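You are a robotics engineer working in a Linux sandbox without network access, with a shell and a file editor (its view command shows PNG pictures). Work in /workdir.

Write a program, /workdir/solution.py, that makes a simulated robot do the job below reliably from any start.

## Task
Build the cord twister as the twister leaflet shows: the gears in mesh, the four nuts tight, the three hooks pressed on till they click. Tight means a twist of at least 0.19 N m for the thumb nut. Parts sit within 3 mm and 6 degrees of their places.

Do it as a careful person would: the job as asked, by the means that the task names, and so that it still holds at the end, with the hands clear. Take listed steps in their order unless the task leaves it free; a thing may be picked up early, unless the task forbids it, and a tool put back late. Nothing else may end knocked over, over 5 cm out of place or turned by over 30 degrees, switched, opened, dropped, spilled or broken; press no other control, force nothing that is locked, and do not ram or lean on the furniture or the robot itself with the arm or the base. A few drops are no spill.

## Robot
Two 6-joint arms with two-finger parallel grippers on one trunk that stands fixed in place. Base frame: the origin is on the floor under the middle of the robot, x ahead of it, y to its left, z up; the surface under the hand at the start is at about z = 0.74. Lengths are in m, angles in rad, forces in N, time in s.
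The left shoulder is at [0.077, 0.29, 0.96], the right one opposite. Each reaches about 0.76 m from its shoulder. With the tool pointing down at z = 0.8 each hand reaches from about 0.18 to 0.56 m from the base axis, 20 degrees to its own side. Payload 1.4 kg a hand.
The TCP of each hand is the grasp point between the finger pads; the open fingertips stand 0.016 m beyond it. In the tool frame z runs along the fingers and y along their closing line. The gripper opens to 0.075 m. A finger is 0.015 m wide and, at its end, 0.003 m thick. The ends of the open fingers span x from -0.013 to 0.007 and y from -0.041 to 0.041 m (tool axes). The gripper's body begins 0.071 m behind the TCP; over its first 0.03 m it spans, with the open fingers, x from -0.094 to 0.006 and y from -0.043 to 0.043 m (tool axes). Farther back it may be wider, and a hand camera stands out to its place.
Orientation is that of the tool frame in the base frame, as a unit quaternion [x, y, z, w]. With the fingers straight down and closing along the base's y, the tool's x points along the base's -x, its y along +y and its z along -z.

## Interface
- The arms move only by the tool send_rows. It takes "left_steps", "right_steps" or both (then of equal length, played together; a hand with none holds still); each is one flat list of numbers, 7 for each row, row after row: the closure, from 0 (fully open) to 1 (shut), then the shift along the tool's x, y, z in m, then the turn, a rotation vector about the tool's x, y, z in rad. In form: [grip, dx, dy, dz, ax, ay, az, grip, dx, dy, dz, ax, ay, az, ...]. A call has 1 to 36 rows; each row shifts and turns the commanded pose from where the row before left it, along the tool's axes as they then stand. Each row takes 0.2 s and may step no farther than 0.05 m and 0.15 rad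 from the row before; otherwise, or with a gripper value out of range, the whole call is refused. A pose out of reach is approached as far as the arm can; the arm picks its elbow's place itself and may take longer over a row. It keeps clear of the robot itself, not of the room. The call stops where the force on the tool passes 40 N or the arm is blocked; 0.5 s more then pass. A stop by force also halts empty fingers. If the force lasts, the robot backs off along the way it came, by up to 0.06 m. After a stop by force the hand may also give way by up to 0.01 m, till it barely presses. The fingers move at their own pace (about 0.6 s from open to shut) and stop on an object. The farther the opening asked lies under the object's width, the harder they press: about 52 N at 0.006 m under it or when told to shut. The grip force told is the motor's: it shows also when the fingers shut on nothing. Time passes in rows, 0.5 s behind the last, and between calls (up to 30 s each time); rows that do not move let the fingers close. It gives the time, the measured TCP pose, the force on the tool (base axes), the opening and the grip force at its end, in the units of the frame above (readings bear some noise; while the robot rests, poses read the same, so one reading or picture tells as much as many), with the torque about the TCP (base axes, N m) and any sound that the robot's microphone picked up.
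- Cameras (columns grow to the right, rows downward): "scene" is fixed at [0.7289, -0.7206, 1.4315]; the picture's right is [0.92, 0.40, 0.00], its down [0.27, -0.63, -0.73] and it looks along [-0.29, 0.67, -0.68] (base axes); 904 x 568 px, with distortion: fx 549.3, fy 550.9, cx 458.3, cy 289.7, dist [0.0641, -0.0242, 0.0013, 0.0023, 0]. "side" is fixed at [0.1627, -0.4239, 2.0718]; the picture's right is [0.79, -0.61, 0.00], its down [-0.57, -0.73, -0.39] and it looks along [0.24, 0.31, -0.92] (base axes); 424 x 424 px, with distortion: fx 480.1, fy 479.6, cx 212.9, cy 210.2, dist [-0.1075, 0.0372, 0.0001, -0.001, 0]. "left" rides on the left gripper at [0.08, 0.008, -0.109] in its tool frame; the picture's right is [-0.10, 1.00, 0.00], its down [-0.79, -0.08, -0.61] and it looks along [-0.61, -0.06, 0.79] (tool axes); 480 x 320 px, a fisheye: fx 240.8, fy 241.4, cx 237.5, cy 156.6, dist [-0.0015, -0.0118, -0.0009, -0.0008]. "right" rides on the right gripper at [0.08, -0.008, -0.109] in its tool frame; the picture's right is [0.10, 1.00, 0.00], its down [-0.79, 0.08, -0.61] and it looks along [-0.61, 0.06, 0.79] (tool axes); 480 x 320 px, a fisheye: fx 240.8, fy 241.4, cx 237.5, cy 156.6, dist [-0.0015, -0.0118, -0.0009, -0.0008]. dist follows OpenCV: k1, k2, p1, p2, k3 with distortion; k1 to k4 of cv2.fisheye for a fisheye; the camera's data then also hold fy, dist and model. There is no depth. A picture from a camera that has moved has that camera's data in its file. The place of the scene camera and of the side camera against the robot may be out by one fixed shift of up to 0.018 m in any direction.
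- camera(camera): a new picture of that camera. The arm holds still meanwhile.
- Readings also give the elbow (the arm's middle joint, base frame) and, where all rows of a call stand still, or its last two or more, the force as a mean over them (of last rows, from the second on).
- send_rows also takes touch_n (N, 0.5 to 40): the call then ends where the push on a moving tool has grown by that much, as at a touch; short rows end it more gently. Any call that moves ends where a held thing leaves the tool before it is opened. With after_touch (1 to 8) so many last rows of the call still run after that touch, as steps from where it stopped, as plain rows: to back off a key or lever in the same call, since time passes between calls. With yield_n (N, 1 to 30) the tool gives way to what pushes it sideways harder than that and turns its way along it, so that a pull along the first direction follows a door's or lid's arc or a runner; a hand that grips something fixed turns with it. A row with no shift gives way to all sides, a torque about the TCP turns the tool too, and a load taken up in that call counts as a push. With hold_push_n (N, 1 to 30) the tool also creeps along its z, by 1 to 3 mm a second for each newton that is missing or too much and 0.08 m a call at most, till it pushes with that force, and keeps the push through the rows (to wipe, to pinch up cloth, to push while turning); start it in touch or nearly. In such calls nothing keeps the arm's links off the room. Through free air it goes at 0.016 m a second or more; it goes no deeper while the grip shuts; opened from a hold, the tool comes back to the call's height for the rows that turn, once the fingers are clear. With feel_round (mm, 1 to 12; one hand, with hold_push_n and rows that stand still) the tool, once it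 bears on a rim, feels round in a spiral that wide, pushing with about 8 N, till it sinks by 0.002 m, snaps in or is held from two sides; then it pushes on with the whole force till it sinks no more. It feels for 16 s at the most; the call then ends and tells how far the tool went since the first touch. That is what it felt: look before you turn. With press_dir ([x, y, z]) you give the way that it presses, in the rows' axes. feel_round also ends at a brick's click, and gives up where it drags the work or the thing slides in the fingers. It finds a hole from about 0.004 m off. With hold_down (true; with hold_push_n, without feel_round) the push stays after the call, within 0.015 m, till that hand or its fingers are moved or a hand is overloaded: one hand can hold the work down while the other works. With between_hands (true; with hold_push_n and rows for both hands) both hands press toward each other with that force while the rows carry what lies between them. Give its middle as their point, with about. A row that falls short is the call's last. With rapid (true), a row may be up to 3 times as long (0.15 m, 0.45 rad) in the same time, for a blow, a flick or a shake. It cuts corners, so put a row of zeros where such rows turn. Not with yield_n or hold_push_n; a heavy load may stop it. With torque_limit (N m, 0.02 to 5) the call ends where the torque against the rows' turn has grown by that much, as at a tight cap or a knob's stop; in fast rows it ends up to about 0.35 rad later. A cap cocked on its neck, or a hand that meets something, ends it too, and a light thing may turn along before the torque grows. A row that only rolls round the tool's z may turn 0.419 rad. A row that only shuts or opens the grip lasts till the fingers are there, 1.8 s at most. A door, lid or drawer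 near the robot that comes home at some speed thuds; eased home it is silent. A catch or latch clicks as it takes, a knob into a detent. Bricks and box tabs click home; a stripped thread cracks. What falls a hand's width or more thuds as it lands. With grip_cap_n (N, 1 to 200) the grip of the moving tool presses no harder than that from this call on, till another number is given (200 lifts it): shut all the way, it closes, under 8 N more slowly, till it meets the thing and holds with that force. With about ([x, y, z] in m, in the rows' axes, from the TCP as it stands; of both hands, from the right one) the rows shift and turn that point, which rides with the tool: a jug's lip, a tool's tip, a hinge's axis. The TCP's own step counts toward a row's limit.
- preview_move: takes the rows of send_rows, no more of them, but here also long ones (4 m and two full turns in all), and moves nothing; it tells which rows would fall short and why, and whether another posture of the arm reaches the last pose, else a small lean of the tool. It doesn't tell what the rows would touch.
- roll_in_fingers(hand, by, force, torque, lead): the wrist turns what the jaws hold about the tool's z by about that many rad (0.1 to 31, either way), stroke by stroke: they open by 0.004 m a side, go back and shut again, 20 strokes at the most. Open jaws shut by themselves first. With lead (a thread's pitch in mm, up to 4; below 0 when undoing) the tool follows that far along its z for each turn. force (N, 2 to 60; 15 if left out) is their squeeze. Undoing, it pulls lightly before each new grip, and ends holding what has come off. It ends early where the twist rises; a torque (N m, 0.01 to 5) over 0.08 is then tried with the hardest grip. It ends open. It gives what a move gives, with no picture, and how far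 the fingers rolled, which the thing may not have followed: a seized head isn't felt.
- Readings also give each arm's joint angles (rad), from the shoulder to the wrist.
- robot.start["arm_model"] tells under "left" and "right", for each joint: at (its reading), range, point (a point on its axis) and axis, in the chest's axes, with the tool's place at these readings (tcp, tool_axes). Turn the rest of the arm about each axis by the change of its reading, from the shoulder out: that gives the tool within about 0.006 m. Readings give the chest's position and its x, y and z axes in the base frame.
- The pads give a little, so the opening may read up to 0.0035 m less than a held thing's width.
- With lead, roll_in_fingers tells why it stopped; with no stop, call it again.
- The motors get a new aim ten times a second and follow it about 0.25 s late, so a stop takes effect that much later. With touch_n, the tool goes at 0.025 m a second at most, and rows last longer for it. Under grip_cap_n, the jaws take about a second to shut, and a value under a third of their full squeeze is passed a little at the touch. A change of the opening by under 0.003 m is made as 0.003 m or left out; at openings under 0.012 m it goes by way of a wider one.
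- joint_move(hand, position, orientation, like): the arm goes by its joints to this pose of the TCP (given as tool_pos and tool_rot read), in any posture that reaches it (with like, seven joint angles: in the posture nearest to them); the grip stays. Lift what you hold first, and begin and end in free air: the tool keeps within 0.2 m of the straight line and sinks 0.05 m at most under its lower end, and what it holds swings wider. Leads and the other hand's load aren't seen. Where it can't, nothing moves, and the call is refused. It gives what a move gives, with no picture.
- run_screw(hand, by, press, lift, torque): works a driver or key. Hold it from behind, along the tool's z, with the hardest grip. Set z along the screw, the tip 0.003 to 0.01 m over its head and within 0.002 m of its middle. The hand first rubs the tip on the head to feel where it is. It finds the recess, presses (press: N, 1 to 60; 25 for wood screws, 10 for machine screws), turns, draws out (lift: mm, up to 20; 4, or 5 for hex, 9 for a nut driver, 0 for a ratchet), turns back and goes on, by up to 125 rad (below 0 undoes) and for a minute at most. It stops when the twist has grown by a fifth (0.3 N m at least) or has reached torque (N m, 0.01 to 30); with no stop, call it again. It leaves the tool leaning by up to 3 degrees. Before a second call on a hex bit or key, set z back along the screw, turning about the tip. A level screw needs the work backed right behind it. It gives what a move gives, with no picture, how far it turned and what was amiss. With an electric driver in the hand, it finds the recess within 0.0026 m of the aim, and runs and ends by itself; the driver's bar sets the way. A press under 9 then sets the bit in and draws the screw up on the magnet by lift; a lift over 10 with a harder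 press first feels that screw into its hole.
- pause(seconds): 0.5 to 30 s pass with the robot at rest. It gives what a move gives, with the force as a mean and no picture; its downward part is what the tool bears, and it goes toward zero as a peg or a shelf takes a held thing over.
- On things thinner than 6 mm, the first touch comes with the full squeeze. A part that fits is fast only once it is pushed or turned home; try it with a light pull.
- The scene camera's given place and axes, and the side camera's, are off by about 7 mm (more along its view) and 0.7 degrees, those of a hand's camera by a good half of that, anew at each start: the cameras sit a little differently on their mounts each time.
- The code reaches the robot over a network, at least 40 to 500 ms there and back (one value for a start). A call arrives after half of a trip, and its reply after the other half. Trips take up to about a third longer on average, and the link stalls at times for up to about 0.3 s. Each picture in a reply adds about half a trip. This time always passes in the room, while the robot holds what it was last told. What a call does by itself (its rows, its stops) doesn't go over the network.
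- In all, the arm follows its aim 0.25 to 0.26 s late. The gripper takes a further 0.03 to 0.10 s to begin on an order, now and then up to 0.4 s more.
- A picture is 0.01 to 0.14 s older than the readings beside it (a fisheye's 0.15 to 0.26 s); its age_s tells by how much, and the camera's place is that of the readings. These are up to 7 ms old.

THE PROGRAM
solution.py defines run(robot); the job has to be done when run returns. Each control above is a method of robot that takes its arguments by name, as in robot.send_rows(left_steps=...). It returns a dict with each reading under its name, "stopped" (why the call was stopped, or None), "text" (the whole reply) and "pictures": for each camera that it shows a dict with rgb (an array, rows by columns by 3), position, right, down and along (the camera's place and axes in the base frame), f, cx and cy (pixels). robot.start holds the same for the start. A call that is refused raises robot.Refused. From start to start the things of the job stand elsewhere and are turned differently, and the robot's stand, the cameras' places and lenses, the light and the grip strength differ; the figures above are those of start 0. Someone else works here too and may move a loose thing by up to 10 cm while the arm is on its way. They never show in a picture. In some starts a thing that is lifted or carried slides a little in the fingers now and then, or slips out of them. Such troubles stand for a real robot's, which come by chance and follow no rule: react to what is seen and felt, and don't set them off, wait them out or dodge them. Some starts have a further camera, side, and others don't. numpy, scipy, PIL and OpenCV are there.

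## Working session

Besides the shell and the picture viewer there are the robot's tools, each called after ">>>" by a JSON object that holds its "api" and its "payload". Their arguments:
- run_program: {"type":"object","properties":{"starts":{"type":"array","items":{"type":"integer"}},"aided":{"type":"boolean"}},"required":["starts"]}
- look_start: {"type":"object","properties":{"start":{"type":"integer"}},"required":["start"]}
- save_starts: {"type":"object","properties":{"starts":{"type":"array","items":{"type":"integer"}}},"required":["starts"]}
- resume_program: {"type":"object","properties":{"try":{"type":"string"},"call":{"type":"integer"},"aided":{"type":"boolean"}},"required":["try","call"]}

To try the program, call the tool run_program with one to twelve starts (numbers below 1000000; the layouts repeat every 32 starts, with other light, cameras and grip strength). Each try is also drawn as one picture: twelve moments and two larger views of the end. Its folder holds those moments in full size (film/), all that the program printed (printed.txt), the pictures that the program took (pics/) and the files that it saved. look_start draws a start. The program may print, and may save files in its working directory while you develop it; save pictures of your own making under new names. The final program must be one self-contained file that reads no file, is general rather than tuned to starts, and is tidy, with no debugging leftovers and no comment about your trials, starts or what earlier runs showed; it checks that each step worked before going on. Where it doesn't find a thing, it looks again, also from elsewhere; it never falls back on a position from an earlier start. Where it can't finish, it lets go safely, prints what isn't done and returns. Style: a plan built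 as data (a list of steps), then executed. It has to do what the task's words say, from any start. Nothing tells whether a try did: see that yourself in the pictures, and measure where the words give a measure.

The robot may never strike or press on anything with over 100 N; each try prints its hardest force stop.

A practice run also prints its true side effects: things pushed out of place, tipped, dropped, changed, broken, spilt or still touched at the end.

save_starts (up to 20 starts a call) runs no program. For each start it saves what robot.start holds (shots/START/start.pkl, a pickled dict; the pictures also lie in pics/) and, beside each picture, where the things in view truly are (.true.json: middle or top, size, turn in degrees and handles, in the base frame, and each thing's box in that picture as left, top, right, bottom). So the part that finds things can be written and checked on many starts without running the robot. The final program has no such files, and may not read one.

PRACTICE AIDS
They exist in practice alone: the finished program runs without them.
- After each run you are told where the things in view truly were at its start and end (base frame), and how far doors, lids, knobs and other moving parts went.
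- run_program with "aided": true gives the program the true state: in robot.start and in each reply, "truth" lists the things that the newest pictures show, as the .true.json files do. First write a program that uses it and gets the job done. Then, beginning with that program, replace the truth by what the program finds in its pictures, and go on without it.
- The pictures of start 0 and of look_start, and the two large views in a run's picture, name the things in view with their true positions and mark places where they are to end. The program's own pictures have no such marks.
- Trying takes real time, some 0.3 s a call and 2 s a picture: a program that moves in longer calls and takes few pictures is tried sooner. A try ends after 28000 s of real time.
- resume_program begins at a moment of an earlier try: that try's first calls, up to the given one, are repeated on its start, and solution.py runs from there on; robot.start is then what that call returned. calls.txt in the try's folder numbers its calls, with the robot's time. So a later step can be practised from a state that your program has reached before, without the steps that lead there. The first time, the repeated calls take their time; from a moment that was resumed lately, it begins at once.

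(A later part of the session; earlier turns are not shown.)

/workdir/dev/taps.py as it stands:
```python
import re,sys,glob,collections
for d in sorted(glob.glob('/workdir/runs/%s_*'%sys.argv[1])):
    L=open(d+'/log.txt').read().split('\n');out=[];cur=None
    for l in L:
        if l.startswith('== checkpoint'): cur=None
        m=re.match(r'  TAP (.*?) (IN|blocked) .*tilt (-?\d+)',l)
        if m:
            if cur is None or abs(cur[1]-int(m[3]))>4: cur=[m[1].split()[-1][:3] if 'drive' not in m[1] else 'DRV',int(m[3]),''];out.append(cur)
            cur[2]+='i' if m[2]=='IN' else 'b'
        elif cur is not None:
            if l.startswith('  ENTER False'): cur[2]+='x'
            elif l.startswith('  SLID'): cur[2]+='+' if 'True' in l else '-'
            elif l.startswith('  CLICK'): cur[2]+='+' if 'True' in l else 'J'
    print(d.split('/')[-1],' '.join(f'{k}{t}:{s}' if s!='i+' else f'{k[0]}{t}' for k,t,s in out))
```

>>> {"api": "run_program", "payload": {"starts": [58,40,44,49,48,36,43,52,57,63,61], "aided": true}}

```text
start 58: the program ran to its end; ended at 1878 s after 964 calls; force stops 0; side effects: twister hook is still touched; picture: runs/035_start58/film.png
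truly, at the start (base frame, m): drive gear middle [0.423, 0.074, 0.775], turned -144.0 degrees; small gear middle [0.615, 0.29, 0.8], turned -90.0 degrees; small gear middle [0.555, 0.29, 0.8], turned -90.0 degrees; small gear middle [0.495, 0.29, 0.8], turned -90.0 degrees; spacer middle [0.588, 0.005, 0.766], turned 126.0 degrees; spacer middle [0.461, 0.143, 0.766], turned -163.0 degrees; spacer middle [0.537, -0.183, 0.766], turned 91.0 degrees; spacer middle [0.441, -0.089, 0.766], turned -87.0 degrees; gear cover middle [0.672, -0.107, 0.775], turned -90.0 degrees; thumb nut middle [0.452, 0.005, 0.755], turned 86.0 degrees; thumb nut middle [0.488, -0.043, 0.755], turned -19.0 degrees; thumb nut middle [0.483, -0.261, 0.747], turned 107.0 degrees; thumb nut middle [0.607, -0.192, 0.755], turned 108.0 degrees; strand hook middle [0.436, 0.277, 0.756], turned 106.0 degrees; strand hook middle [0.582, 0.251, 0.757], turned 145.0 degrees; strand hook middle [0.457, 0.221, 0.756], turned -152.0 degrees
truly, at the end (base frame, m): drive gear middle [0.64, 0.115, 0.791], turned -117.0 degrees; small gear middle [0.681, 0.115, 0.805], turned -94.0 degrees; small gear middle [0.62, 0.15, 0.805], turned -105.0 degrees; small gear middle [0.62, 0.08, 0.805], turned -109.0 degrees; spacer middle [0.698, 0.174, 0.796], turned 146.0 degrees; spacer middle [0.699, 0.057, 0.796], turned -164.0 degrees; spacer middle [0.583, 0.057, 0.796], turned 111.0 degrees; spacer middle [0.583, 0.173, 0.796], turned -41.0 degrees; gear cover middle [0.641, 0.115, 0.825], turned -90.0 degrees; thumb nut middle [0.698, 0.173, 0.831], turned 113.0 degrees; thumb nut middle [0.698, 0.057, 0.831], turned 3.0 degrees; thumb nut middle [0.582, 0.057, 0.825], turned 97.0 degrees; thumb nut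 middle [0.582, 0.173, 0.831], turned 138.0 degrees; strand hook middle [0.436, 0.277, 0.756], turned 106.0 degrees; strand hook middle [0.583, 0.251, 0.757], turned 145.0 degrees; strand hook middle [0.457, 0.221, 0.789], turned -155.0 degrees
['TimeoutError: LIMIT', '']
left 3 press hook 1 on ear jig ear ear ear W ear cer cer cer cer W ver nut W nut nut x W x x nut nut nut x nut nut nut x W nut nut nut nut calls 964 real 2200 cpu 106 MB 573

start 40: the program ran to its end; ended at 1807 s after 1046 calls; force stops 0; side effects: twister hook is still touched; picture: runs/035_start40/film.png
truly, at the start (base frame, m): drive gear middle [0.378, 0.437, 0.783], turned -73.0 degrees; small gear middle [0.515, 0.29, 0.8], turned -90.0 degrees; small gear middle [0.455, 0.29, 0.8], turned -90.0 degrees; small gear middle [0.395, 0.29, 0.8], turned -90.0 degrees; spacer middle [0.434, -0.07, 0.766], turned 82.0 degrees; spacer middle [0.354, 0.111, 0.766], turned 176.0 degrees; spacer middle [0.579, -0.26, 0.758], turned 156.0 degrees; spacer middle [0.47, -0.228, 0.748], turned 3.0 degrees; gear cover middle [0.572, -0.107, 0.775], turned -90.0 degrees; thumb nut middle [0.326, 0.069, 0.75], turned -140.0 degrees; thumb nut middle [0.349, -0.048, 0.755], turned 149.0 degrees; thumb nut middle [0.413, -0.252, 0.747], turned -100.0 degrees; thumb nut middle [0.427, -0.167, 0.755], turned 25.0 degrees; strand hook middle [0.575, 0.433, 0.756], turned -122.0 degrees; strand hook middle [0.517, 0.458, 0.75], turned 160.0 degrees
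truly, at the end (base frame, m): drive gear middle [0.541, 0.115, 0.791], turned -92.0 degrees; small gear middle [0.581, 0.115, 0.805], turned -102.0 degrees; small gear middle [0.52, 0.15, 0.805], turned -113.0 degrees; small gear middle [0.52, 0.08, 0.805], turned -123.0 degrees; spacer middle [0.599, 0.057, 0.796], turned 112.0 degrees; spacer middle [0.599, 0.173, 0.796], turned -164.0 degrees; spacer middle [0.483, 0.058, 0.796], turned -174.0 degrees; spacer middle [0.483, 0.173, 0.796], turned -176.0 degrees; gear cover middle [0.541, 0.116, 0.825], turned -90.0 degrees; thumb nut middle [0.599, 0.173, 0.831], turned -59.0 degrees; thumb nut middle [0.598, 0.057, 0.831], turned -178.0 degrees; thumb nut middle [0.482, 0.057, 0.825], turned -106.0 degrees; thumb nut middle [0.483, 0.173, 0.831], turned 47.0 degrees; strand hook middle [0.584, 0.47, 0.749], turned 83.0 degrees; strand hook middle [0.581, 0.115, 0.842], turned -76.0 degrees; strand hook middle [0.52, 0.15, 0.846], turned 100.0 degrees
#937 tighten nut 4: the left hand was stopped: stopped in row 13 (left hand): the held thing left the tool; the commanded pose is now the measured one
['TimeoutError: LIMIT', '']
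left 2 press hook 2 on push ear ear ear ear cer cer cer cer W ver x W x x x nut x W x x nut x x x nut x nut nut x W nut nut nut nut nut ook snap ook calls 1046 real 2202 cpu 124 MB 545

start 44: the program ran to its end; ended at 1537 s after 904 calls; force stops 0; side effects: none; picture: runs/035_start44/film.png
truly, at the start (base frame, m): drive gear middle [0.576, 0.142, 0.783], turned 85.0 degrees; small gear middle [0.465, 0.19, 0.8], turned -90.0 degrees; small gear middle [0.405, 0.19, 0.8], turned -90.0 degrees; small gear middle [0.345, 0.19, 0.8], turned -90.0 degrees; spacer middle [0.521, -0.1, 0.766], turned -14.0 degrees; spacer middle [0.559, -0.111, 0.766], turned 114.0 degrees; spacer middle [0.435, -0.358, 0.758], turned 164.0 degrees; spacer middle [0.381, -0.197, 0.766], turned -8.0 degrees; gear cover middle [0.522, -0.207, 0.775], turned -90.0 degrees; thumb nut middle [0.628, -0.188, 0.752], turned -52.0 degrees; thumb nut middle [0.384, 0.136, 0.755], turned -24.0 degrees; thumb nut middle [0.544, -0.373, 0.747], turned -135.0 degrees; thumb nut middle [0.278, -0.279, 0.751], turned 150.0 degrees; strand hook middle [0.358, 0.315, 0.756], turned 39.0 degrees; strand hook middle [0.349, 0.26, 0.756], turned -83.0 degrees; strand hook middle [0.467, 0.237, 0.756], turned 48.0 degrees
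truly, at the end (base frame, m): drive gear middle [0.49, 0.015, 0.791], turned 112.0 degrees; small gear middle [0.531, 0.015, 0.805], turned -112.0 degrees; small gear middle [0.47, 0.05, 0.805], turned -92.0 degrees; small gear middle [0.47, -0.02, 0.805], turned -102.0 degrees; spacer middle [0.549, 0.073, 0.796], turned -3.0 degrees; spacer middle [0.548, -0.044, 0.796], turned 113.0 degrees; spacer middle [0.432, -0.044, 0.796], turned -145.0 degrees; spacer middle [0.432, 0.072, 0.796], turned 22.0 degrees; gear cover middle [0.49, 0.015, 0.825], turned -90.0 degrees; thumb nut middle [0.548, 0.073, 0.831], turned 76.0 degrees; thumb nut middle [0.352, 0.085, 0.755], turned -11.0 degrees; thumb nut middle [0.548, -0.043, 0.831], turned -105.0 degrees; thumb nut middle [0.432, 0.073, 0.831], turned -96.0 degrees; strand hook middle [0.358, 0.315, 0.756], turned 39.0 degrees; strand hook middle [0.349, 0.26, 0.756], turned -83.0 degrees; strand hook middle [0.467, 0.237, 0.756], turned 48.0 degrees
#494 set nut 1 on: the left hand did not get to its place: stopped in row 5 (left hand): the held thing left the tool; the commanded pose is now the measured one
#743 set nut 1 on: the thumb nut does not go into its place
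#891 set nut 4 on: the left hand finds no free way
#902 set nut 4 on: no hand can bring a thumb nut to its place
#902 set nut 4 on: no hand can bring a thumb nut to its place
#902 set nut 4 on: no hand can bring a thumb nut to its place
#902 set nut 4 on: no hand can bring a thumb nut to its place
#902 set nut 4 on: no hand can bring a thumb nut to its place
left 5 set nut 4 on push push ear ear ear ear cer cer cer cer W ver x noW x x x x x x x x x x x x nut nut x W nut push push nopush nopush nopush nopush nopush calls 904 real 1689 cpu 138 MB 487

start 49: the program ran to its end; ended at 1679 s after 1008 calls; force stops 0; side effects: none; picture: runs/035_start49/film.png
truly, at the start (base frame, m): drive gear middle [0.639, 0.321, 0.783], turned -108.0 degrees; small gear middle [0.515, 0.19, 0.8], turned -90.0 degrees; small gear middle [0.455, 0.19, 0.8], turned -90.0 degrees; small gear middle [0.395, 0.19, 0.8], turned -90.0 degrees; spacer middle [0.647, -0.081, 0.766], turned -99.0 degrees; spacer middle [0.448, 0.148, 0.766], turned -32.0 degrees; spacer middle [0.357, -0.381, 0.758], turned -134.0 degrees; spacer middle [0.38, -0.289, 0.766], turned -30.0 degrees; gear cover middle [0.572, -0.207, 0.775], turned -90.0 degrees; thumb nut middle [0.369, 0.075, 0.755], turned 175.0 degrees; thumb nut middle [0.366, 0.135, 0.755], turned 144.0 degrees; thumb nut middle [0.426, -0.358, 0.747], turned -130.0 degrees; thumb nut middle [0.516, -0.294, 0.755], turned 19.0 degrees; strand hook middle [0.496, 0.141, 0.756], turned -39.0 degrees; strand hook middle [0.337, 0.266, 0.75], turned 85.0 degrees; strand hook middle [0.704, 0.222, 0.749], turned 6.0 degrees
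truly, at the end (base frame, m): drive gear middle [0.54, 0.015, 0.791], turned 114.0 degrees; small gear middle [0.58, 0.015, 0.805], turned -115.0 degrees; small gear middle [0.52, 0.05, 0.805], turned -94.0 degrees; small gear middle [0.52, -0.02, 0.805], turned -104.0 degrees; spacer middle [0.598, 0.073, 0.796], turned -98.0 degrees; spacer middle [0.598, -0.043, 0.796], turned -82.0 degrees; spacer middle [0.482, -0.043, 0.796], turned -94.0 degrees; spacer middle [0.482, 0.073, 0.796], turned 10.0 degrees; gear cover middle [0.539, 0.014, 0.825], turned -90.0 degrees; thumb nut middle [0.598, 0.073, 0.825], turned 147.0 degrees; thumb nut middle [0.482, 0.073, 0.831], turned 154.0 degrees; thumb nut middle [0.482, -0.043, 0.831], turned -84.0 degrees; thumb nut middle [0.598, -0.043, 0.831], turned 55.0 degrees; strand hook middle [0.58, 0.014, 0.842], turned -72.0 degrees; strand hook middle [0.519, 0.05, 0.842], turned 111.0 degrees; strand hook middle [0.52, -0.02, 0.842], turned -6.0 degrees
#168 set the drive gear in: the drive gear is not where it was
#641 tighten nut 1: the fingers closed to 0 mm on the nut
left 0 [] push push ear ear x W ear ear cer cer cer cer W ver x W x nut x W nut nut x W x nut ook snap ook snap ook snap calls 1008 real 1980 cpu 161 MB 481

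start 48: the program ran to its end; ended at 1262 s after 784 calls; force stops 0; side effects: none; picture: runs/035_start48/film.png
truly, at the start (base frame, m): drive gear middle [0.542, 0.418, 0.783], turned 140.0 degrees; small gear middle [0.465, 0.34, 0.8], turned -90.0 degrees; small gear middle [0.405, 0.34, 0.8], turned -90.0 degrees; small gear middle [0.345, 0.34, 0.8], turned -90.0 degrees; spacer middle [0.399, 0.291, 0.766], turned -178.0 degrees; spacer middle [0.275, 0.059, 0.758], turned -73.0 degrees; spacer middle [0.295, -0.079, 0.766], turned -68.0 degrees; spacer middle [0.428, -0.13, 0.766], turned 104.0 degrees; gear cover middle [0.522, -0.057, 0.775], turned -90.0 degrees; thumb nut middle [0.448, 0.05, 0.755], turned -66.0 degrees; thumb nut middle [0.291, -0.002, 0.755], turned -173.0 degrees; thumb nut middle [0.609, -0.048, 0.755], turned 114.0 degrees; thumb nut middle [0.352, -0.168, 0.748], turned -150.0 degrees; strand hook middle [0.447, 0.511, 0.748], turned 99.0 degrees; strand hook middle [0.393, 0.411, 0.756], turned 21.0 degrees; strand hook middle [0.539, 0.552, 0.749], turned -102.0 degrees
truly, at the end (base frame, m): drive gear middle [0.49, 0.165, 0.791], turned 126.0 degrees; small gear middle [0.53, 0.165, 0.805], turned -108.0 degrees; small gear middle [0.47, 0.2, 0.805], turned -115.0 degrees; small gear middle [0.47, 0.13, 0.805], turned -126.0 degrees; spacer middle [0.548, 0.222, 0.796], turned 173.0 degrees; spacer middle [0.431, 0.223, 0.796], turned -33.0 degrees; spacer middle [0.431, 0.107, 0.796], turned -39.0 degrees; spacer middle [0.547, 0.107, 0.796], turned 134.0 degrees; gear cover middle [0.491, 0.165, 0.825], turned -90.0 degrees; thumb nut middle [0.548, 0.223, 0.831], turned -135.0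 degrees; thumb nut middle [0.432, 0.223, 0.831], turned -122.0 degrees; thumb nut middle [0.547, 0.107, 0.831], turned 154.0 degrees; thumb nut middle [0.431, 0.107, 0.825], turned -131.0 degrees; strand hook middle [0.47, 0.201, 0.842], turned 66.0 degrees; strand hook middle [0.531, 0.165, 0.842], turned -12.0 degrees; strand hook middle [0.47, 0.131, 0.842], turned 100.0 degrees
left 0 [] ear ear ear ear cer cer cer cer W ver nut nut nut x W x nut ook snap ook snap ook snap calls 784 real 1513 cpu 113 MB 466

start 36: the program ran to its end; ended at 1709 s after 919 calls; force stops 0; side effects: none; picture: runs/035_start36/film.png
truly, at the start (base frame, m): drive gear middle [0.461, 0.038, 0.783], turned 97.0 degrees; small gear middle [0.565, 0.29, 0.8], turned -90.0 degrees; small gear middle [0.505, 0.29, 0.8], turned -90.0 degrees; small gear middle [0.445, 0.29, 0.8], turned -90.0 degrees; spacer middle [0.533, 0.249, 0.766], turned -105.0 degrees; spacer middle [0.556, 0.004, 0.766], turned -31.0 degrees; spacer middle [0.48, -0.196, 0.766], turned -116.0 degrees; spacer middle [0.474, -0.237, 0.758], turned -179.0 degrees; gear cover middle [0.622, -0.107, 0.775], turned -90.0 degrees; thumb nut middle [0.372, 0.043, 0.747], turned -50.0 degrees; thumb nut middle [0.397, 0.257, 0.755], turned 162.0 degrees; thumb nut middle [0.539, -0.193, 0.755], turned 6.0 degrees; thumb nut middle [0.425, -0.271, 0.747], turned 90.0 degrees; strand hook middle [0.606, 0.394, 0.756], turned 137.0 degrees; strand hook middle [0.361, 0.175, 0.749], turned 6.0 degrees; strand hook middle [0.762, 0.368, 0.749], turned -171.0 degrees
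truly, at the end (base frame, m): drive gear middle [0.59, 0.115, 0.791], turned 125.0 degrees; small gear middle [0.63, 0.116, 0.805], turned -99.0 degrees; small gear middle [0.57, 0.15, 0.805], turned -82.0 degrees; small gear middle [0.57, 0.08, 0.805], turned -123.0 degrees; spacer middle [0.648, 0.174, 0.796], turned 165.0 degrees; spacer middle [0.649, 0.058, 0.796], turned -40.0 degrees; spacer middle [0.532, 0.173, 0.796], turned -85.0 degrees; spacer middle [0.532, 0.058, 0.796], turned -150.0 degrees; gear cover middle [0.59, 0.116, 0.825], turned -89.0 degrees; thumb nut middle [0.531, 0.173, 0.831], turned -70.0 degrees; thumb nut middle [0.647, 0.174, 0.831], turned 147.0 degrees; thumb nut middle [0.648, 0.058, 0.831], turned 25.0 degrees; thumb nut middle [0.532, 0.057, 0.825], turned 86.0 degrees; strand hook middle [0.57, 0.081, 0.842], turned 30.0 degrees; strand hook middle [0.63, 0.116, 0.842], turned -147.0 degrees; strand hook middle [0.57, 0.15, 0.842], turned -75.0 degrees
left 0 [] push push push ear x W ear ear x W ear cer cer cer cer W ver nut W nut nut nut nut nut ook snap ook snap ook snap calls 919 real 1887 cpu 160 MB 493

start 43: the program ran to its end; ended at 1845 s after 1167 calls; force stops 0; side effects: twister nut is still touched; picture: runs/035_start43/film.png
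truly, at the start (base frame, m): drive gear middle [0.709, 0.383, 0.783], turned -69.0 degrees; small gear middle [0.565, 0.29, 0.8], turned -90.0 degrees; small gear middle [0.505, 0.29, 0.8], turned -90.0 degrees; small gear middle [0.445, 0.29, 0.8], turned -90.0 degrees; spacer middle [0.581, 0.007, 0.766], turned 16.0 degrees; spacer middle [0.371, -0.037, 0.758], turned 122.0 degrees; spacer middle [0.399, -0.273, 0.758], turned 117.0 degrees; spacer middle [0.393, -0.152, 0.766], turned -149.0 degrees; gear cover middle [0.622, -0.107, 0.775], turned -90.0 degrees; thumb nut middle [0.707, 0.006, 0.755], turned -47.0 degrees; thumb nut middle [0.418, 0.168, 0.755], turned 177.0 degrees; thumb nut middle [0.552, -0.223, 0.747], turned -5.0 degrees; thumb nut middle [0.469, -0.225, 0.747], turned -136.0 degrees; strand hook middle [0.487, 0.496, 0.748], turned -106.0 degrees; strand hook middle [0.625, 0.387, 0.756], turned -153.0 degrees; strand hook middle [0.392, 0.246, 0.756], turned 121.0 degrees
truly, at the end (base frame, m): drive gear middle [0.592, 0.114, 0.791], turned -73.0 degrees; small gear middle [0.632, 0.114, 0.805], turned -106.0 degrees; small gear middle [0.572, 0.149, 0.805], turned -114.0 degrees; small gear middle [0.572, 0.08, 0.805], turned -124.0 degrees; spacer middle [0.651, 0.172, 0.796], turned 36.0 degrees; spacer middle [0.65, 0.057, 0.796], turned 151.0 degrees; spacer middle [0.533, 0.056, 0.796], turned 143.0 degrees; spacer middle [0.534, 0.173, 0.796], turned -109.0 degrees; gear cover middle [0.592, 0.114, 0.825], turned -90.0 degrees; thumb nut middle [0.651, 0.172, 0.825], turned -127.0 degrees; thumb nut middle [0.652, 0.172, 0.84], turned -118.0 degrees; thumb nut middle [0.552, -0.223, 0.747], turned -5.0 degrees; thumb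 nut middle [0.469, -0.225, 0.747], turned -136.0 degrees; strand hook middle [0.487, 0.496, 0.748], turned -106.0 degrees; strand hook middle [0.627, 0.387, 0.756], turned -153.0 degrees; strand hook middle [0.394, 0.246, 0.756], turned 121.0 degrees
#561 set nut 1 on: the thumb nut is not in its place
#791 set nut 1 on: the thumb nut does not go into its place
#1037 set nut 1 on: the thumb nut does not go into its place
['TimeoutError: LIMIT', '']
left 8 set nut 1 on push push ear ear ear ear cer cer cer cer W ver nut W nut nut x W x x x x x x x x x x x x x W x x x x x x x x x x x x x W x x x x calls 1167 real 2202 cpu 141 MB 581

start 52: the program ran to its end; ended at 1749 s after 1094 calls; force stops 0; side effects: none; picture: runs/035_start52/film.png
truly, at the start (base frame, m): drive gear middle [0.389, 0.175, 0.783], turned -74.0 degrees; small gear middle [0.515, 0.24, 0.8], turned -90.0 degrees; small gear middle [0.455, 0.24, 0.8], turned -90.0 degrees; small gear middle [0.395, 0.24, 0.8], turned -90.0 degrees; spacer middle [0.364, -0.034, 0.766], turned 28.0 degrees; spacer middle [0.407, -0.006, 0.766], turned -171.0 degrees; spacer middle [0.585, -0.322, 0.758], turned -124.0 degrees; spacer middle [0.333, -0.271, 0.758], turned -98.0 degrees; gear cover middle [0.572, -0.157, 0.775], turned -90.0 degrees; thumb nut middle [0.567, -0.056, 0.755], turned 168.0 degrees; thumb nut middle [0.361, -0.119, 0.755], turned -152.0 degrees; thumb nut middle [0.479, -0.228, 0.755], turned 174.0 degrees; thumb nut middle [0.434, -0.299, 0.747], turned 82.0 degrees; strand hook middle [0.319, 0.097, 0.75], turned -119.0 degrees; strand hook middle [0.461, 0.403, 0.749], turned -135.0 degrees; strand hook middle [0.528, 0.292, 0.756], turned -139.0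 degrees
truly, at the end (base frame, m): drive gear middle [0.539, 0.064, 0.791], turned -37.0 degrees; small gear middle [0.579, 0.064, 0.805], turned -103.0 degrees; small gear middle [0.519, 0.099, 0.805], turned -117.0 degrees; small gear middle [0.518, 0.03, 0.805], turned -99.0 degrees; spacer middle [0.596, 0.006, 0.796], turned 38.0 degrees; spacer middle [0.597, 0.121, 0.796], turned -151.0 degrees; spacer middle [0.479, 0.007, 0.796], turned -83.0 degrees; spacer middle [0.481, 0.124, 0.796], turned -98.0 degrees; gear cover middle [0.539, 0.065, 0.825], turned -90.0 degrees; thumb nut middle [0.597, 0.122, 0.831], turned 147.0 degrees; thumb nut middle [0.481, 0.123, 0.831], turned -143.0 degrees; thumb nut middle [0.596, 0.006, 0.831], turned -173.0 degrees; thumb nut middle [0.48, 0.007, 0.825], turned 89.0 degrees; strand hook middle [0.519, 0.03, 0.842], turned -6.0 degrees; strand hook middle [0.579, 0.064, 0.842], turned 125.0 degrees; strand hook middle [0.519, 0.1, 0.842], turned 31.0 degrees
#851 press hook 1 on: the left hand was stopped: stopped in row 1 (left hand): the arm was blocked (hand on something outside); the commanded pose is now the measured one
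left 0 [] ear W ear ear ear ear ear cer cer cer cer W ver nut W nut nut nut nut x W x nut nut nut ook JAM W ook x W x ook snap ook snap x W ook snap calls 1094 real 2160 cpu 125 MB 546

start 57: the program ran to its end; ended at 1739 s after 967 calls; force stops 0; side effects: none; picture: runs/035_start57/film.png
truly, at the start (base frame, m): drive gear middle [0.421, 0.32, 0.783], turned -151.0 degrees; small gear middle [0.515, 0.24, 0.8], turned -90.0 degrees; small gear middle [0.455, 0.24, 0.8], turned -90.0 degrees; small gear middle [0.395, 0.24, 0.8], turned -90.0 degrees; spacer middle [0.654, 0.106, 0.766], turned 71.0 degrees; spacer middle [0.336, -0.045, 0.766], turned 85.0 degrees; spacer middle [0.599, -0.289, 0.758], turned 135.0 degrees; spacer middle [0.455, -0.315, 0.758], turned -116.0 degrees; gear cover middle [0.572, -0.157, 0.775], turned -90.0 degrees; thumb nut middle [0.343, 0.01, 0.755], turned -107.0 degrees; thumb nut middle [0.327, -0.083, 0.748], turned -23.0 degrees; thumb nut middle [0.352, -0.202, 0.755], turned 125.0 degrees; thumb nut middle [0.446, -0.204, 0.755], turned -39.0 degrees; strand hook middle [0.571, 0.334, 0.756], turned 100.0 degrees; strand hook middle [0.733, 0.329, 0.749], turned -150.0 degrees; strand hook middle [0.315, 0.196, 0.749], turned -91.0 degrees
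truly, at the end (base frame, m): drive gear middle [0.539, 0.065, 0.791], turned -84.0 degrees; small gear middle [0.58, 0.065, 0.805], turned -116.0 degrees; small gear middle [0.519, 0.099, 0.805], turned -97.0 degrees; small gear middle [0.52, 0.029, 0.805], turned -102.0 degrees; spacer middle [0.596, 0.123, 0.796], turned 79.0 degrees; spacer middle [0.598, 0.007, 0.796], turned 106.0 degrees; spacer middle [0.481, 0.122, 0.796], turned -179.0 degrees; spacer middle [0.482, 0.005, 0.796], turned -85.0 degrees; gear cover middle [0.54, 0.064, 0.825], turned -90.0 degrees; thumb nut middle [0.596, 0.123, 0.825], turned -113.0 degrees; thumb nut middle [0.48, 0.122, 0.831], turned -47.0 degrees; thumb nut middle [0.482, 0.006, 0.831], turned 141.0 degrees; thumb nut middle [0.598, 0.007, 0.831], turned -13.0 degrees; strand hook middle [0.58, 0.065, 0.842], turned -93.0 degrees; strand hook middle [0.52, 0.029, 0.842], turned -33.0 degrees; strand hook middle [0.519, 0.1, 0.842], turned 113.0 degrees
left 0 [] push push ear W ear ear ear ear cer cer cer cer W ver x W nut x W nut x W x nut nut ook snap ook snap x W ook snap calls 967 real 2001 cpu 149 MB 477

start 63: the program ran to its end; ended at 1871 s after 993 calls; force stops 0; side effects: none; picture: runs/035_start63/film.png
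truly, at the start (base frame, m): drive gear middle [0.654, 0.329, 0.783], turned 180.0 degrees; small gear middle [0.515, 0.24, 0.8], turned -90.0 degrees; small gear middle [0.455, 0.24, 0.8], turned -90.0 degrees; small gear middle [0.395, 0.24, 0.8], turned -90.0 degrees; spacer middle [0.651, -0.004, 0.766], turned 147.0 degrees; spacer middle [0.316, -0.064, 0.748], turned 85.0 degrees; spacer middle [0.455, -0.217, 0.766], turned 38.0 degrees; spacer middle [0.564, -0.252, 0.766], turned 171.0 degrees; gear cover middle [0.572, -0.157, 0.775], turned -90.0 degrees; thumb nut middle [0.514, -0.047, 0.755], turned -147.0 degrees; thumb nut middle [0.389, -0.023, 0.755], turned 83.0 degrees; thumb nut middle [0.492, -0.329, 0.747], turned -163.0 degrees; thumb nut middle [0.37, -0.305, 0.747], turned 110.0 degrees; strand hook middle [0.597, 0.383, 0.756], turned -9.0 degrees; strand hook middle [0.394, 0.197, 0.756], turned -119.0 degrees; strand hook middle [0.352, 0.358, 0.756], turned 57.0 degrees
truly, at the end (base frame, m): drive gear middle [0.539, 0.065, 0.791], turned 171.0 degrees; small gear middle [0.58, 0.066, 0.805], turned -112.0 degrees; small gear middle [0.519, 0.1, 0.805], turned -100.0 degrees; small gear middle [0.519, 0.03, 0.805], turned -110.0 degrees; spacer middle [0.597, 0.124, 0.796], turned 137.0 degrees; spacer middle [0.482, 0.007, 0.796], turned 144.0 degrees; spacer middle [0.481, 0.123, 0.796], turned 78.0 degrees; spacer middle [0.598, 0.008, 0.796], turned -168.0 degrees; gear cover middle [0.54, 0.065, 0.825], turned -90.0 degrees; thumb nut middle [0.596, 0.124, 0.825], turned 158.0 degrees; thumb nut middle [0.598, 0.009, 0.831], turned 83.0 degrees; thumb nut middle [0.482, 0.007, 0.831], turned -116.0 degrees; thumb nut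 middle [0.48, 0.123, 0.831], turned 164.0 degrees; strand hook middle [0.519, 0.1, 0.842], turned -1.0 degrees; strand hook middle [0.52, 0.03, 0.842], turned 3.0 degrees; strand hook middle [0.58, 0.065, 0.842], turned -112.0 degrees
left 0 [] ear ear ear ear cer cer cer cer W ver nut W x x nut x nut nut W nut nut nut nut nut nut ook snap ook snap push ook snap calls 993 real 2138 cpu 136 MB 492

start 61: the program ran to its end; ended at 1679 s after 1007 calls; force stops 0; side effects: none; picture: runs/035_start61/film.png
truly, at the start (base frame, m): drive gear middle [0.494, 0.389, 0.767], turned 110.0 degrees; small gear middle [0.465, 0.24, 0.8], turned -90.0 degrees; small gear middle [0.405, 0.24, 0.8], turned -90.0 degrees; small gear middle [0.345, 0.24, 0.8], turned -90.0 degrees; spacer middle [0.63, -0.114, 0.758], turned -10.0 degrees; spacer middle [0.597, 0.13, 0.766], turned -168.0 degrees; spacer middle [0.365, -0.257, 0.766], turned 169.0 degrees; spacer middle [0.483, -0.283, 0.748], turned -5.0 degrees; gear cover middle [0.522, -0.157, 0.775], turned -90.0 degrees; thumb nut middle [0.307, 0.21, 0.755], turned 101.0 degrees; thumb nut middle [0.308, 0.03, 0.755], turned 117.0 degrees; thumb nut middle [0.506, -0.335, 0.747], turned 108.0 degrees; thumb nut middle [0.524, -0.251, 0.755], turned -140.0 degrees; strand hook middle [0.398, 0.199, 0.756], turned -82.0 degrees; strand hook middle [0.514, 0.199, 0.756], turned -106.0 degrees; strand hook middle [0.56, 0.45, 0.749], turned -87.0 degrees
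truly, at the end (base frame, m): drive gear middle [0.49, 0.064, 0.791], turned -172.0 degrees; small gear middle [0.531, 0.065, 0.805], turned -118.0 degrees; small gear middle [0.47, 0.099, 0.805], turned -99.0 degrees; small gear middle [0.47, 0.029, 0.805], turned -106.0 degrees; spacer middle [0.549, 0.008, 0.796], turned 11.0 degrees; spacer middle [0.548, 0.124, 0.796], turned -178.0 degrees; spacer middle [0.431, 0.122, 0.796], turned -150.0 degrees; spacer middle [0.433, 0.007, 0.796], turned 60.0 degrees; gear cover middle [0.491, 0.064, 0.825], turned -90.0 degrees; thumb nut middle [0.548, 0.123, 0.825], turned -17.0 degrees; thumb nut middle [0.548, 0.007, 0.831], turned 129.0 degrees; thumb nut middle [0.432, 0.006, 0.831], turned 152.0 degrees; thumb nut middle [0.432, 0.122, 0.831], turned -105.0 degrees; strand hook middle [0.47, 0.099, 0.842], turned -2.0 degrees; strand hook middle [0.531, 0.065, 0.842], turned -11.0 degrees; strand hook middle [0.56, 0.45, 0.749], turned -87.0 degrees
#1005 press hook 3 on: no hand can bring a hook to its place
#1005 press hook 3 on: no hand can bring a hook to its place
#1005 press hook 3 on: no hand can bring a hook to its place
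#1005 press hook 3 on: no hand can bring a hook to its place
#1005 press hook 3 on: no hand can bring a hook to its place
#1005 press hook 3 on: no hand can bring a hook to its place
left 1 press hook 3 on push nopush ear ear ear ear x W cer cer cer cer W ver x W x x x nut x W nut x x x x x x nut nut nut ook snap ook snap nopush nopush nopush nopush nopush nopush calls 1007 real 2153 cpu 206 MB 512
```

```bash
cd /workdir && cat dev/lg.sh && python dev/taps.py 035 | cut -c1-220 | tail -80
```

```text
#!/bin/bash
# lg.sh run_start from_cp to_cp [width]
awk -v a="== checkpoint $2 " -v b="== checkpoint $3 " 'index($0,a)==1{p=1} index($0,b)==1{p=0} p' /workdir/runs/$1/log.txt | grep -v "^#" | sed 's/  */ /g; s/\[ /[/g; s/ \]/]/g' | cut -c1-${4:-170}
035_start36 D25 gea41:bxb+ g20 gea25:bxi+ s35 s46 spa47:b+ s31 c54 nut36:b-b- nut47:b+ n54 n10 n36 h71 h-39 hoo32:b+
035_start40 D20 g24 g10 g16 s26 s36 spa70:b+ s28 c43 nut-40:bxbxbxbxi+ nut36:bxbxbxb-bxbxbxb-bxb-i+ nut36:bxb-b-b-i+ n26 hoo83:b+ hoo81:i
035_start43 DRV45:b+ g35 g20 g25 s35 s40 s25 s30 c55 nut50:i-i-i+ nut36:bxbxbxbxbxbxbxbxbxbxbxbxbx nut41:bxbxbxbxbxbxbxbxbxbxbxbxbx nut51:bxbxbxbxbxb
035_start44 D20 g20 g5 g15 s36 s24 s19 s5 c25 nut76:bxbxbxbxbxbxbxbxbxbxbxbxbx n21 n25 nut1:bxi+
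035_start48 D10 g5 g0 g-1 spa5:b+ s26 s-1 s-1 c30 n0 n47 n1 nut32:bxbxb+ hoo58:b+ h80 hoo-42:b+
035_start49 D41 g40 gea20:bxi+ g30 s51 s40 s31 s14 c30 nut37:bxbx nut43:b+ nut36:bxi+ nut10:b+ nut15:bxbxi+ hoo82:b+ hoo76:b+ hoo76:b+
035_start52 DRV50:i- DRV56:i- D62 g30 g16 g20 s26 spa36:b+ s36 s20 c41 nut51:b-b-b-b-i+ nut42:bxbxb+ n0 nut20:b+ hoo69:bJibxbxb+ h81 hoo76:bxb+
035_start57 DRV72:b-i+ g30 g15 g19 s25 s35 spa35:b+ spa20:b+ c40 nut31:bxi+ nut41:bxb+ nut20:bxbxi+ n19 hoo-41:b+ h81 hoo76:bxb+
035_start58 D35 g45 g31 gea37:b-i+ s45 spa56:b+ s20 s40 c60 nut47:b-b-b+ nut56:bxbxbxb-b-b-bxb-i+ n55 nut41:bxb-b-b-b+
035_start61 D35 g21 g5 g10 spa25:bxi+ s35 spa25:b+ s69 c29 nut20:bxbxbxbxi+ nut30:bxb-bxbxbxbxbxbxb+ n30 n10 hoo82:b+ hoo83:b+
035_start63 D34 g30 g15 g18 s56 s40 s36 s70 c41 nut46:b-bxbxb-bxb+ nut41:b- nut53:b-b-b-b+ n36 nut21:b+ hoo-43:b+ hoo82:b+ h81
```

```bash
cd /workdir; grep -h "checkpoint" runs/035_start43/log.txt | cut -c1-100; dev/lg.sh 035_start43 12 13 200 | head -120
```

```text
== checkpoint 0 call 0 find the base real 0 cpu 2 MB 147
== checkpoint 1 call 55 find the parts real 60 cpu 6 MB 205
== checkpoint 2 call 153 fetch the parts from behind the base real 491 cpu 81 MB 436
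== checkpoint 3 call 187 set the drive gear in real 556 cpu 94 MB 436
== checkpoint 4 call 222 mesh small gear 1 real 598 cpu 96 MB 436
== checkpoint 5 call 252 mesh small gear 2 real 628 cpu 97 MB 436
== checkpoint 6 call 281 mesh small gear 3 real 658 cpu 99 MB 436
== checkpoint 7 call 310 slide spacer 1 on real 688 cpu 100 MB 436
== checkpoint 8 call 347 slide spacer 2 on real 731 cpu 101 MB 436
== checkpoint 9 call 382 slide spacer 3 on real 776 cpu 103 MB 436
== checkpoint 10 call 418 slide spacer 4 on real 826 cpu 104 MB 436
== checkpoint 11 call 454 put the cover on real 875 cpu 106 MB 436
== checkpoint 12 call 493 set nut 1 on real 931 cpu 108 MB 436
== checkpoint 12 call 493 set nut 1 on real 931 cpu 108 MB 436
 PLAN thumb nut at [630. -2. 755.] spots 0 0.2s -> left cost 1.3 w 25 tilt 50>50 final True to [646. 174. 824.]
 track106 NUT sc 0.58 sh 1.00 moved [-1.3 0.6 -3.5]mm [-0.1 -0.1 0.]deg sd [1.4 0.2 0.6] at [629.1 -1.4 744.4]
 track107 NUT sc 0.38 sh 1.00 moved [-0.4 -0.3 0.]mm [0. -0.1 0.]deg sd [1.3 0.3 0.4] at [628.6 -1.8 744.4]
 track108 NUT sc 0.29 sh 1.00 moved [-0.2 -0.7 0.3]mm [0. 0. 0.]deg sd [1.2 0.3 0.3] at [628.5 -2.4 744.7]
 INSPECT ov109 sc 0.41 sh 0.78 moved [0.7 0.1 0.5]mm [1.7 -1.1 1.3]deg at [13.7 0.1 17.] tilt 1.2 TRUE [4. -2. 3.] tilt 177 yaw -103.0
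 INSPECT ov110 sc 0.37 sh 0.77 moved [-0. 0. 0.1]mm [-0.4 -0.2 -0.4]deg at [13.6 0.1 17.1] tilt 0.1 TRUE [4. -0. 5.] tilt 178 yaw -132.0
 SIGHT [0.4 -1.6 0.4]mm [-0.2 -0.4 -0.1]deg [0.2 0.3 0.2]
 LINED [-0.5 -0.8 25.5]mm [0.3 0.1 -0.3]deg
 TAP thumb nut IN free [0.5 0.6 0.9] [0.2 0.4 -0.1] end [1.5 -0.8 -7.1] tilt 50
 ENTER True [1.5 -0.8 -5.6]mm [0.2 -0. -0.2]deg F [-1. 0.8 0.3]
 SLID False [6.7 -1.7 8.8]mm [-0.1 -1.6 -0.1]deg rest 6.2
 WATCH True 0.1s dist 258.0 elev 35.0 apart 100.0
 INSPECT ov111 sc 0.40 sh 0.78 moved [-0.1 0. 0.2]mm [0.1 -0.2 0.2]deg at [13.6 0.1 17.3] tilt 0.6 TRUE [3. -1. 5.] tilt 178 yaw -133.0
 SIGHT [0.5 -0.8 1.2]mm [-0.2 -0.4 -0.1]deg [0.2 0.3 0.2]
 CROSS
 SIGHT [1.8 -0.6 0.7]mm [0.1 -0.2 0.2]deg [0.1 0.3 0.3]
 INSPECT ov112 sc 0.51 sh 0.29 moved [-0.9 0.1 1.1]mm [0.2 -0.1 0.1]deg at [12.6 0.2 18.3] tilt 0.4 TRUE [1. -0. 5.] tilt 178 yaw -133.0
 LINED [0.3 -0.3 25.2]mm [-0. 0.1 0.1]deg
 TAP thumb nut IN free [-0.5 -0.3 1.4] [-0.1 -0. 0.1] end [0.3 0.3 -6.8] tilt 49
 ENTER True [0.3 0.3 -5.3]mm [-0. 0.1 0.1]deg F [0. -0.3 -0.8]
 SLID False [5. -1.5 8.1]mm [-0.4 -1.5 0.2]deg rest 6.2
 INSPECT ov113 sc 0.45 sh 0.74 moved [0.2 0. 0.2]mm [-1.7 -0.4 -1.]deg at [12.8 0.2 18.5] tilt 1.0 TRUE [2. -2. 5.] tilt 178 yaw -132.0
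 SIGHT [0.9 0.1 1.3]mm [-0.2 -0.4 0.]deg [0.2 0.3 0.2]
 CROSS
 SIGHT [1.7 -0.5 0.8]mm [0.1 -0.2 0.3]deg [0.1 0.3 0.3]
 INSPECT ov114 sc 0.71 sh 0.29 moved [-0.3 0.2 -0.]mm [0.1 -0.1 0.]deg at [12.5 0.4 18.5] tilt 0.9 TRUE [2. -2. 5.] tilt 178 yaw -132.0
 LINED [-0.3 -0.5 27.]mm [-0.1 0.3 -0.1]deg
 TAP thumb nut IN free [-0.3 -0.4 0.5] [-0.1 0.4 -0.1] end [0.5 0.6 -7.2] tilt 49
 ENTER True [0.5 0.6 -5.7]mm [-0.1 0.3 -0.]deg F [0.2 0. -0.7]
 EASE F [-6.7 2. 9.6] axis [-0.2 0.4] z [647.2 174.6 825.6]
 SLID True [0.9 0.2 7.7]mm [-0.1 0.2 -0.1]deg rest 6.2
 SIGHT [1.3 0.2 1.1]mm [-0.2 -0.5 -0.]deg [0.2 0.3 0.2]
 GAUGE ov115 thumb nut False h -5.7 sc 0.58/ 0.14 TRUE [1. -2. -9.] tilt 180 yaw -128.0
 SIGHT [1.2 -0.6 0.7]mm [0. -0.1 0.]deg [0.9 0.4 1.2]
 GAUGE ov116 thumb nut False h -3.5 sc 0.86/ 0.08 TRUE [1. -2. -9.] tilt 180 yaw -128.0
 SIGHT [0.5 -1.8 1.1]mm [-0.2 -0.1 -0.2]deg [0.1 0.3 0.3]
 GAUGE ov117 thumb nut False h -5.5 sc 0.71/ 0.13 TRUE [1. -2. -9.] tilt 180 yaw -128.0
!!! set nut 1 on: the thumb nut is not in its place
 IDENT ov[118, 119] thumb nut at [646. 175. 827.] asked [647. 175. 825.] sc 0.83 tilt 179.0 head -33.0 2.7s TRUE [2. -2. -2.] tilt 180 yaw -128.0
 PLAN thumb nut at [646. 175. 824.] spots 0 0.0s -> None
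 PLAN thumb nut at [414. 167. 755.] spots 0 0.2s -> left cost 1.0 w 25 tilt 35>35 final True to [646. 174. 824.]
 track120 NUT sc 0.76 sh 1.00 moved [0.7 2.5 -1.6]mm [0.1 0.1 -0.]deg sd [1.2 0.6 0.9] at [414.8 169.5 746.2]
 track121 NUT sc 0.79 sh 1.00 moved [-0.5 0.4 -0.1]mm [0. 0.1 0.]deg sd [0.9 0.5 0.6] at [414.3 169.9 746.1]
 track122 NUT sc 0.64 sh 1.00 moved [-0.3 0.3 0.5]mm [0.1 0.1 -0.]deg sd [0.9 0.5 0.4] at [414. 170.2 746.6]
 INSPECT ov123 sc 0.75 sh 0.66 moved [-0.8 0.1 -0.6]mm [-0. 0.8 -0.]deg at [6.6 0.1 17.7] tilt 1.7 TRUE [4. -1. 2.] tilt 1 yaw -178.0
 INSPECT ov124 sc 0.69 sh 0.66 moved [0.1 0. -0.2]mm [0.3 -0.1 0.5]deg at [6.7 0.1 17.5] tilt 0.1 TRUE [3. -3. 0.] tilt 1 yaw -148.0
 SIGHT [1. 1.4 -0.1]mm [-0.1 -0.4 0.1]deg [0.2 0.1 0.2]
 LINED [0.2 -0.1 25.1]mm [-0. -0. 0.1]deg
 TAP thumb nut blocked free [-0.3 -0.2 0.5] [-0. -0. 0.1] end [0. -0.4 -1.5] tilt 36
 EASE F [1. 0. 8.3] axis [-1. 0.6] z [647.1 174.3 831.2]
 ENTER False [2.1 -1.4 -0.6]mm [-0.3 -0.7 0.2]deg F [-0.8 0.5 6.1]
 WATCH True 0.1s dist 264.0 elev 22.0 apart 79.0
 INSPECT ov125 sc 0.70 sh 0.66 moved [0.1 0. -0.1]mm [-0. 0. -0.]deg at [6.8 0.1 17.4] tilt 0.8 TRUE [3. -2. -0.] tilt 2 yaw -147.0
 SIGHT [1.1 0.5 0.5]mm [-0.2 -0.4 -0.]deg [0.2 0.2 0.2]
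 CROSS
 SIGHT [1.3 -0.9 0.4]mm [0.3 -0.2 0.1]deg [0.2 0.5 0.4]
 INSPECT ov126 sc 0.91 sh 0.14 moved [-0.5 0. 0.4]mm [0. 0. -0.]deg at [6.3 0.1 17.8] tilt 0.3 TRUE [2. -0. 0.] tilt 2 yaw -147.0
 LINED [0. 0.6 25.5]mm [-0.2 -0.1 0.1]deg
 TAP thumb nut blocked free [0.5 -0.7 2.7] [-0.3 -0.2 -0.] end [0.4 0.6 -2.7] tilt 36
 EASE F [-0.1 0.1 8.1] axis [-0.8 0.4] z [648. 175. 831.4]
 ENTER False [2.2 0.5 -0.9]mm [-0.1 -0.5 0.]deg F [1.3 -1. 6.9]
 INSPECT ov127 sc 0.67 sh 0.66 moved [0.2 0. 0.1]mm [0.4 -0. 0.5]deg at [6.4 0.1 17.8] tilt 0.6 TRUE [2. -3. -0.] tilt 2 yaw -148.0
 SIGHT [1.1 1.1 0.7]mm [-0.2 -0.4 0.]deg [0.2 0.2 0.2]
 CROSS
 SIGHT [1.2 -0.7 0.5]mm [0.3 -0.1 0.1]deg [0.2 0.5 0.4]
 INSPECT ov128 sc 0.79 sh 0.15 moved [0.2 0.1 -0.5]mm [-0. -0. -0.]deg at [6.7 0.2 17.3] tilt 0.3 TRUE [2. -1. -1.] tilt 2 yaw -148.0
 LINED [0.1 0.8 25.3]mm [-0.1 -0.1 0.1]deg
 TAP thumb nut blocked free [0.4 -0.4 0.2] [-0.1 -0.2 -0.1] end [0.4 0.4 -2.] tilt 36
 EASE F [2.6 -1. 10.] axis [-0.4 0.3] z [646.9 175.1 831.3]
 ENTER False [0.1 -0.8 -1.9]mm [0.1 0.2 0.1]deg F [-2.7 0.3 9.5]
 INSPECT ov129 sc 0.65 sh 0.66 moved [0.1 0. -0.]mm [0. 0.1 0.1]deg at [6.8 0.2 17.3] tilt 0.5 TRUE [3. -2. -0.] tilt 1 yaw -147.0
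 SIGHT [1.4 1.2 0.5]mm [-0.2 -0.4 -0.1]deg [0.2 0.2 0.2]
 CROSS
 SIGHT [1.1 -0.7 0.8]mm [0.3 -0.1 0.]deg [0.2 0.5 0.4]
 INSPECT ov130 sc 0.68 sh 0.18 moved [0.2 0. -0.1]mm [-0. -0.1 0.1]deg at [6.9 0.2 17.2] tilt 0.5 TRUE [3. -0. -1.] tilt 1 yaw -147.0
 LINED [0.6 0.6 26.2]mm [0.2 -0. 0.3]deg
 TAP thumb nut blocked free [-0.3 -0.1 1.3] [0.1 0.2 0.2] end [1.9 -0. -2.2] tilt 36
 EASE F [2.9 -1.4 10.2] axis [-1.3 0.2] z [650.4 174. 831.5]
 ENTER False [3.3 -2.1 -0.9]mm [0.1 -1.2 0.2]deg F [-2. 0.1 4.1]
 INSPECT ov131 sc 0.71 sh 0.67 moved [0. -0. -0.1]mm [-0. 0.3 -0.1]deg at [6.9 0.2 17.1] tilt 0.6 TRUE [2. -3. -1.] tilt 2 yaw -147.0
 SIGHT [1.5 1.2 0.7]mm [-0.2 -0.5 0.]deg [0.2 0.2 0.2]
 CROSS
 SIGHT [1. -0.6 0.7]mm [0.3 -0.1 0.1]deg [0.2 0.5 0.4]
 INSPECT ov132 sc 0.53 sh 0.15 moved [-0.4 -0.1 0.6]mm [-0. -0. 0.1]deg at [6.5 0.1 17.7] tilt 0.5 TRUE [2. -1. -1.] tilt 2 yaw -147.0
 LINED [0.1 -0.2 27.1]mm [0.3 -0. 0.]deg
 TAP thumb nut blocked free [0.6 -0.8 0.9] [0.2 0.1 -0.1] end [0.5 0.1 -2.6] tilt 36
 EASE F [-0.4 0.8 6.1] axis [-0.4 0.3] z [646.8 174.6 831.4]
 ENTER False [1.6 -1.2 -1.6]mm [0.1 0.1 0.1]deg F [-0.3 0. 7.]
 INSPECT ov133 sc 0.69 sh 0.66 moved [0.1 0. -0.1]mm [0. 0.1 0.]deg at [6.6 0.2 17.5] tilt 0.4 TRUE [2. -3. -0.] tilt 1 yaw -148.0
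 SIGHT [1.6 1.6 0.7]mm [-0.2 -0.5 -0.]deg [0.2 0.2 0.2]
 CROSS
 SIGHT [0.9 -0.5 0.7]mm [0.3 -0.1 0.1]deg [0.2 0.5 0.4]
 INSPECT ov134 sc 0.78 sh 0.15 moved [-0. 0.1 -0.2]mm [0. -0. 0.]deg at [6.6 0.2 17.3] tilt 0.3 TRUE [2. -1. -1.] tilt 1 yaw -148.0
 LINED [-0.8 -0.2 26.]mm [-0.3 0.4 -0.2]deg
 TAP thumb nut blocked free [-0.1 0. -0.7] [-0.1 0.4 -0.2] end [0.4 -0.8 -2.4] tilt 36
 EASE F [2.3 -0.1 8.7] axis [-0.3 0.6] z [648.7 173.8 831.5]
 ENTER False [3.5 -2.9 -1.1]mm [-0.4 -0.1 -0.3]deg F [-0.9 0.4 7.]
 INSPECT ov135 sc 0.68 sh 0.64 moved [0.1 0. 0.]mm [0.2 0. 0.2]deg at [6.7 0.2 17.4] tilt 0.7 TRUE [3. -1. -0.] tilt 1 yaw -148.0
 SIGHT [0.8 -1. 0.9]mm [-0.2 -0.5 -0.2]deg [0.2 0.2 0.2]
 CROSS
 SIGHT [0.9 -0.4 0.7]mm [0.3 -0.1 0.1]deg [0.2 0.5 0.4]
 INSPECT ov136 sc 0.70 sh 0.18 moved [0.1 0. -0.2]mm [-0.1 -0.1 0.]deg at [6.8 0.3 17.2] tilt 0.3 TRUE [3. -2. -0.] tilt 1 yaw -148.0
 LINED [0.2 -0.4 26.6]mm [0.1 0.2 -0.3]deg
 TAP thumb nut blocked free [0.6 -0.4 0.3] [0.1 0.3 -0.4] end [1.7 0.4 -2.5] tilt 37
 EASE F [1. -0.3 9.7] axis [-1.3 0.3] z [650. 170.6 831.6]
 ENTER False [5.4 0.2 -1.7]mm [0.3 -1.4 0.]deg F [-2. 0.6 9.2]
 INSPECT ov137 sc 0.72 sh 0.65 moved [0.1 -0. -0.1]mm [0.1 0.1 -0.1]deg at [6.9 0.2 17.1] tilt 0.7 TRUE [2. -3. -0.] tilt 2 yaw -148.0
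 SIGHT [1.6 0.9 0.9]mm [-0.2 -0.5 -0.]deg [0.2 0.1 0.2]
 CROSS
 SIGHT [1. -0.4 0.8]mm [0.3 -0.1 0.1]deg [0.2 0.5 0.4]
 INSPECT ov138 sc 0.68 sh 0.15 moved [-0.2 -0. 0.4]mm [-0. -0. 0.]deg at [6.7 0.2 17.4] tilt 0.8 TRUE [2. -1. -0.] tilt 2 yaw -148.0
 LINED [1.4 -0.5 28.4]mm [-0.1 0.4 -0.2]deg
 TAP thumb nut blocked free [-0.5 0.7 0.6] [-0.1 0.6 0.1] end [0.2 0.1 -2.5] tilt 36
 EASE F [-0.8 1.3 7.4] axis [-0.2 0.5] z [650.4 173.6 831.4]
 ENTER False [2. -1.5 -1.3]mm [-0.1 0.4 0.1]deg F [0.8 -0.9 7.3]
 INSPECT ov139 sc 0.66 sh 0.64 moved [0.1 0. -0.1]mm [0.1 -0. 0.1]deg at [6.7 0.2 17.3] tilt 0.3 TRUE [3. -1. -0.] tilt 1 yaw -148.0
 SIGHT [1.3 0.2 0.7]mm [-0.2 -0.5 -0.1]deg [0.2 0.2 0.2]
 CROSS
 SIGHT [1. -0.4 0.8]mm [0.3 -0.1 0.1]deg [0.2 0.5 0.4]
```

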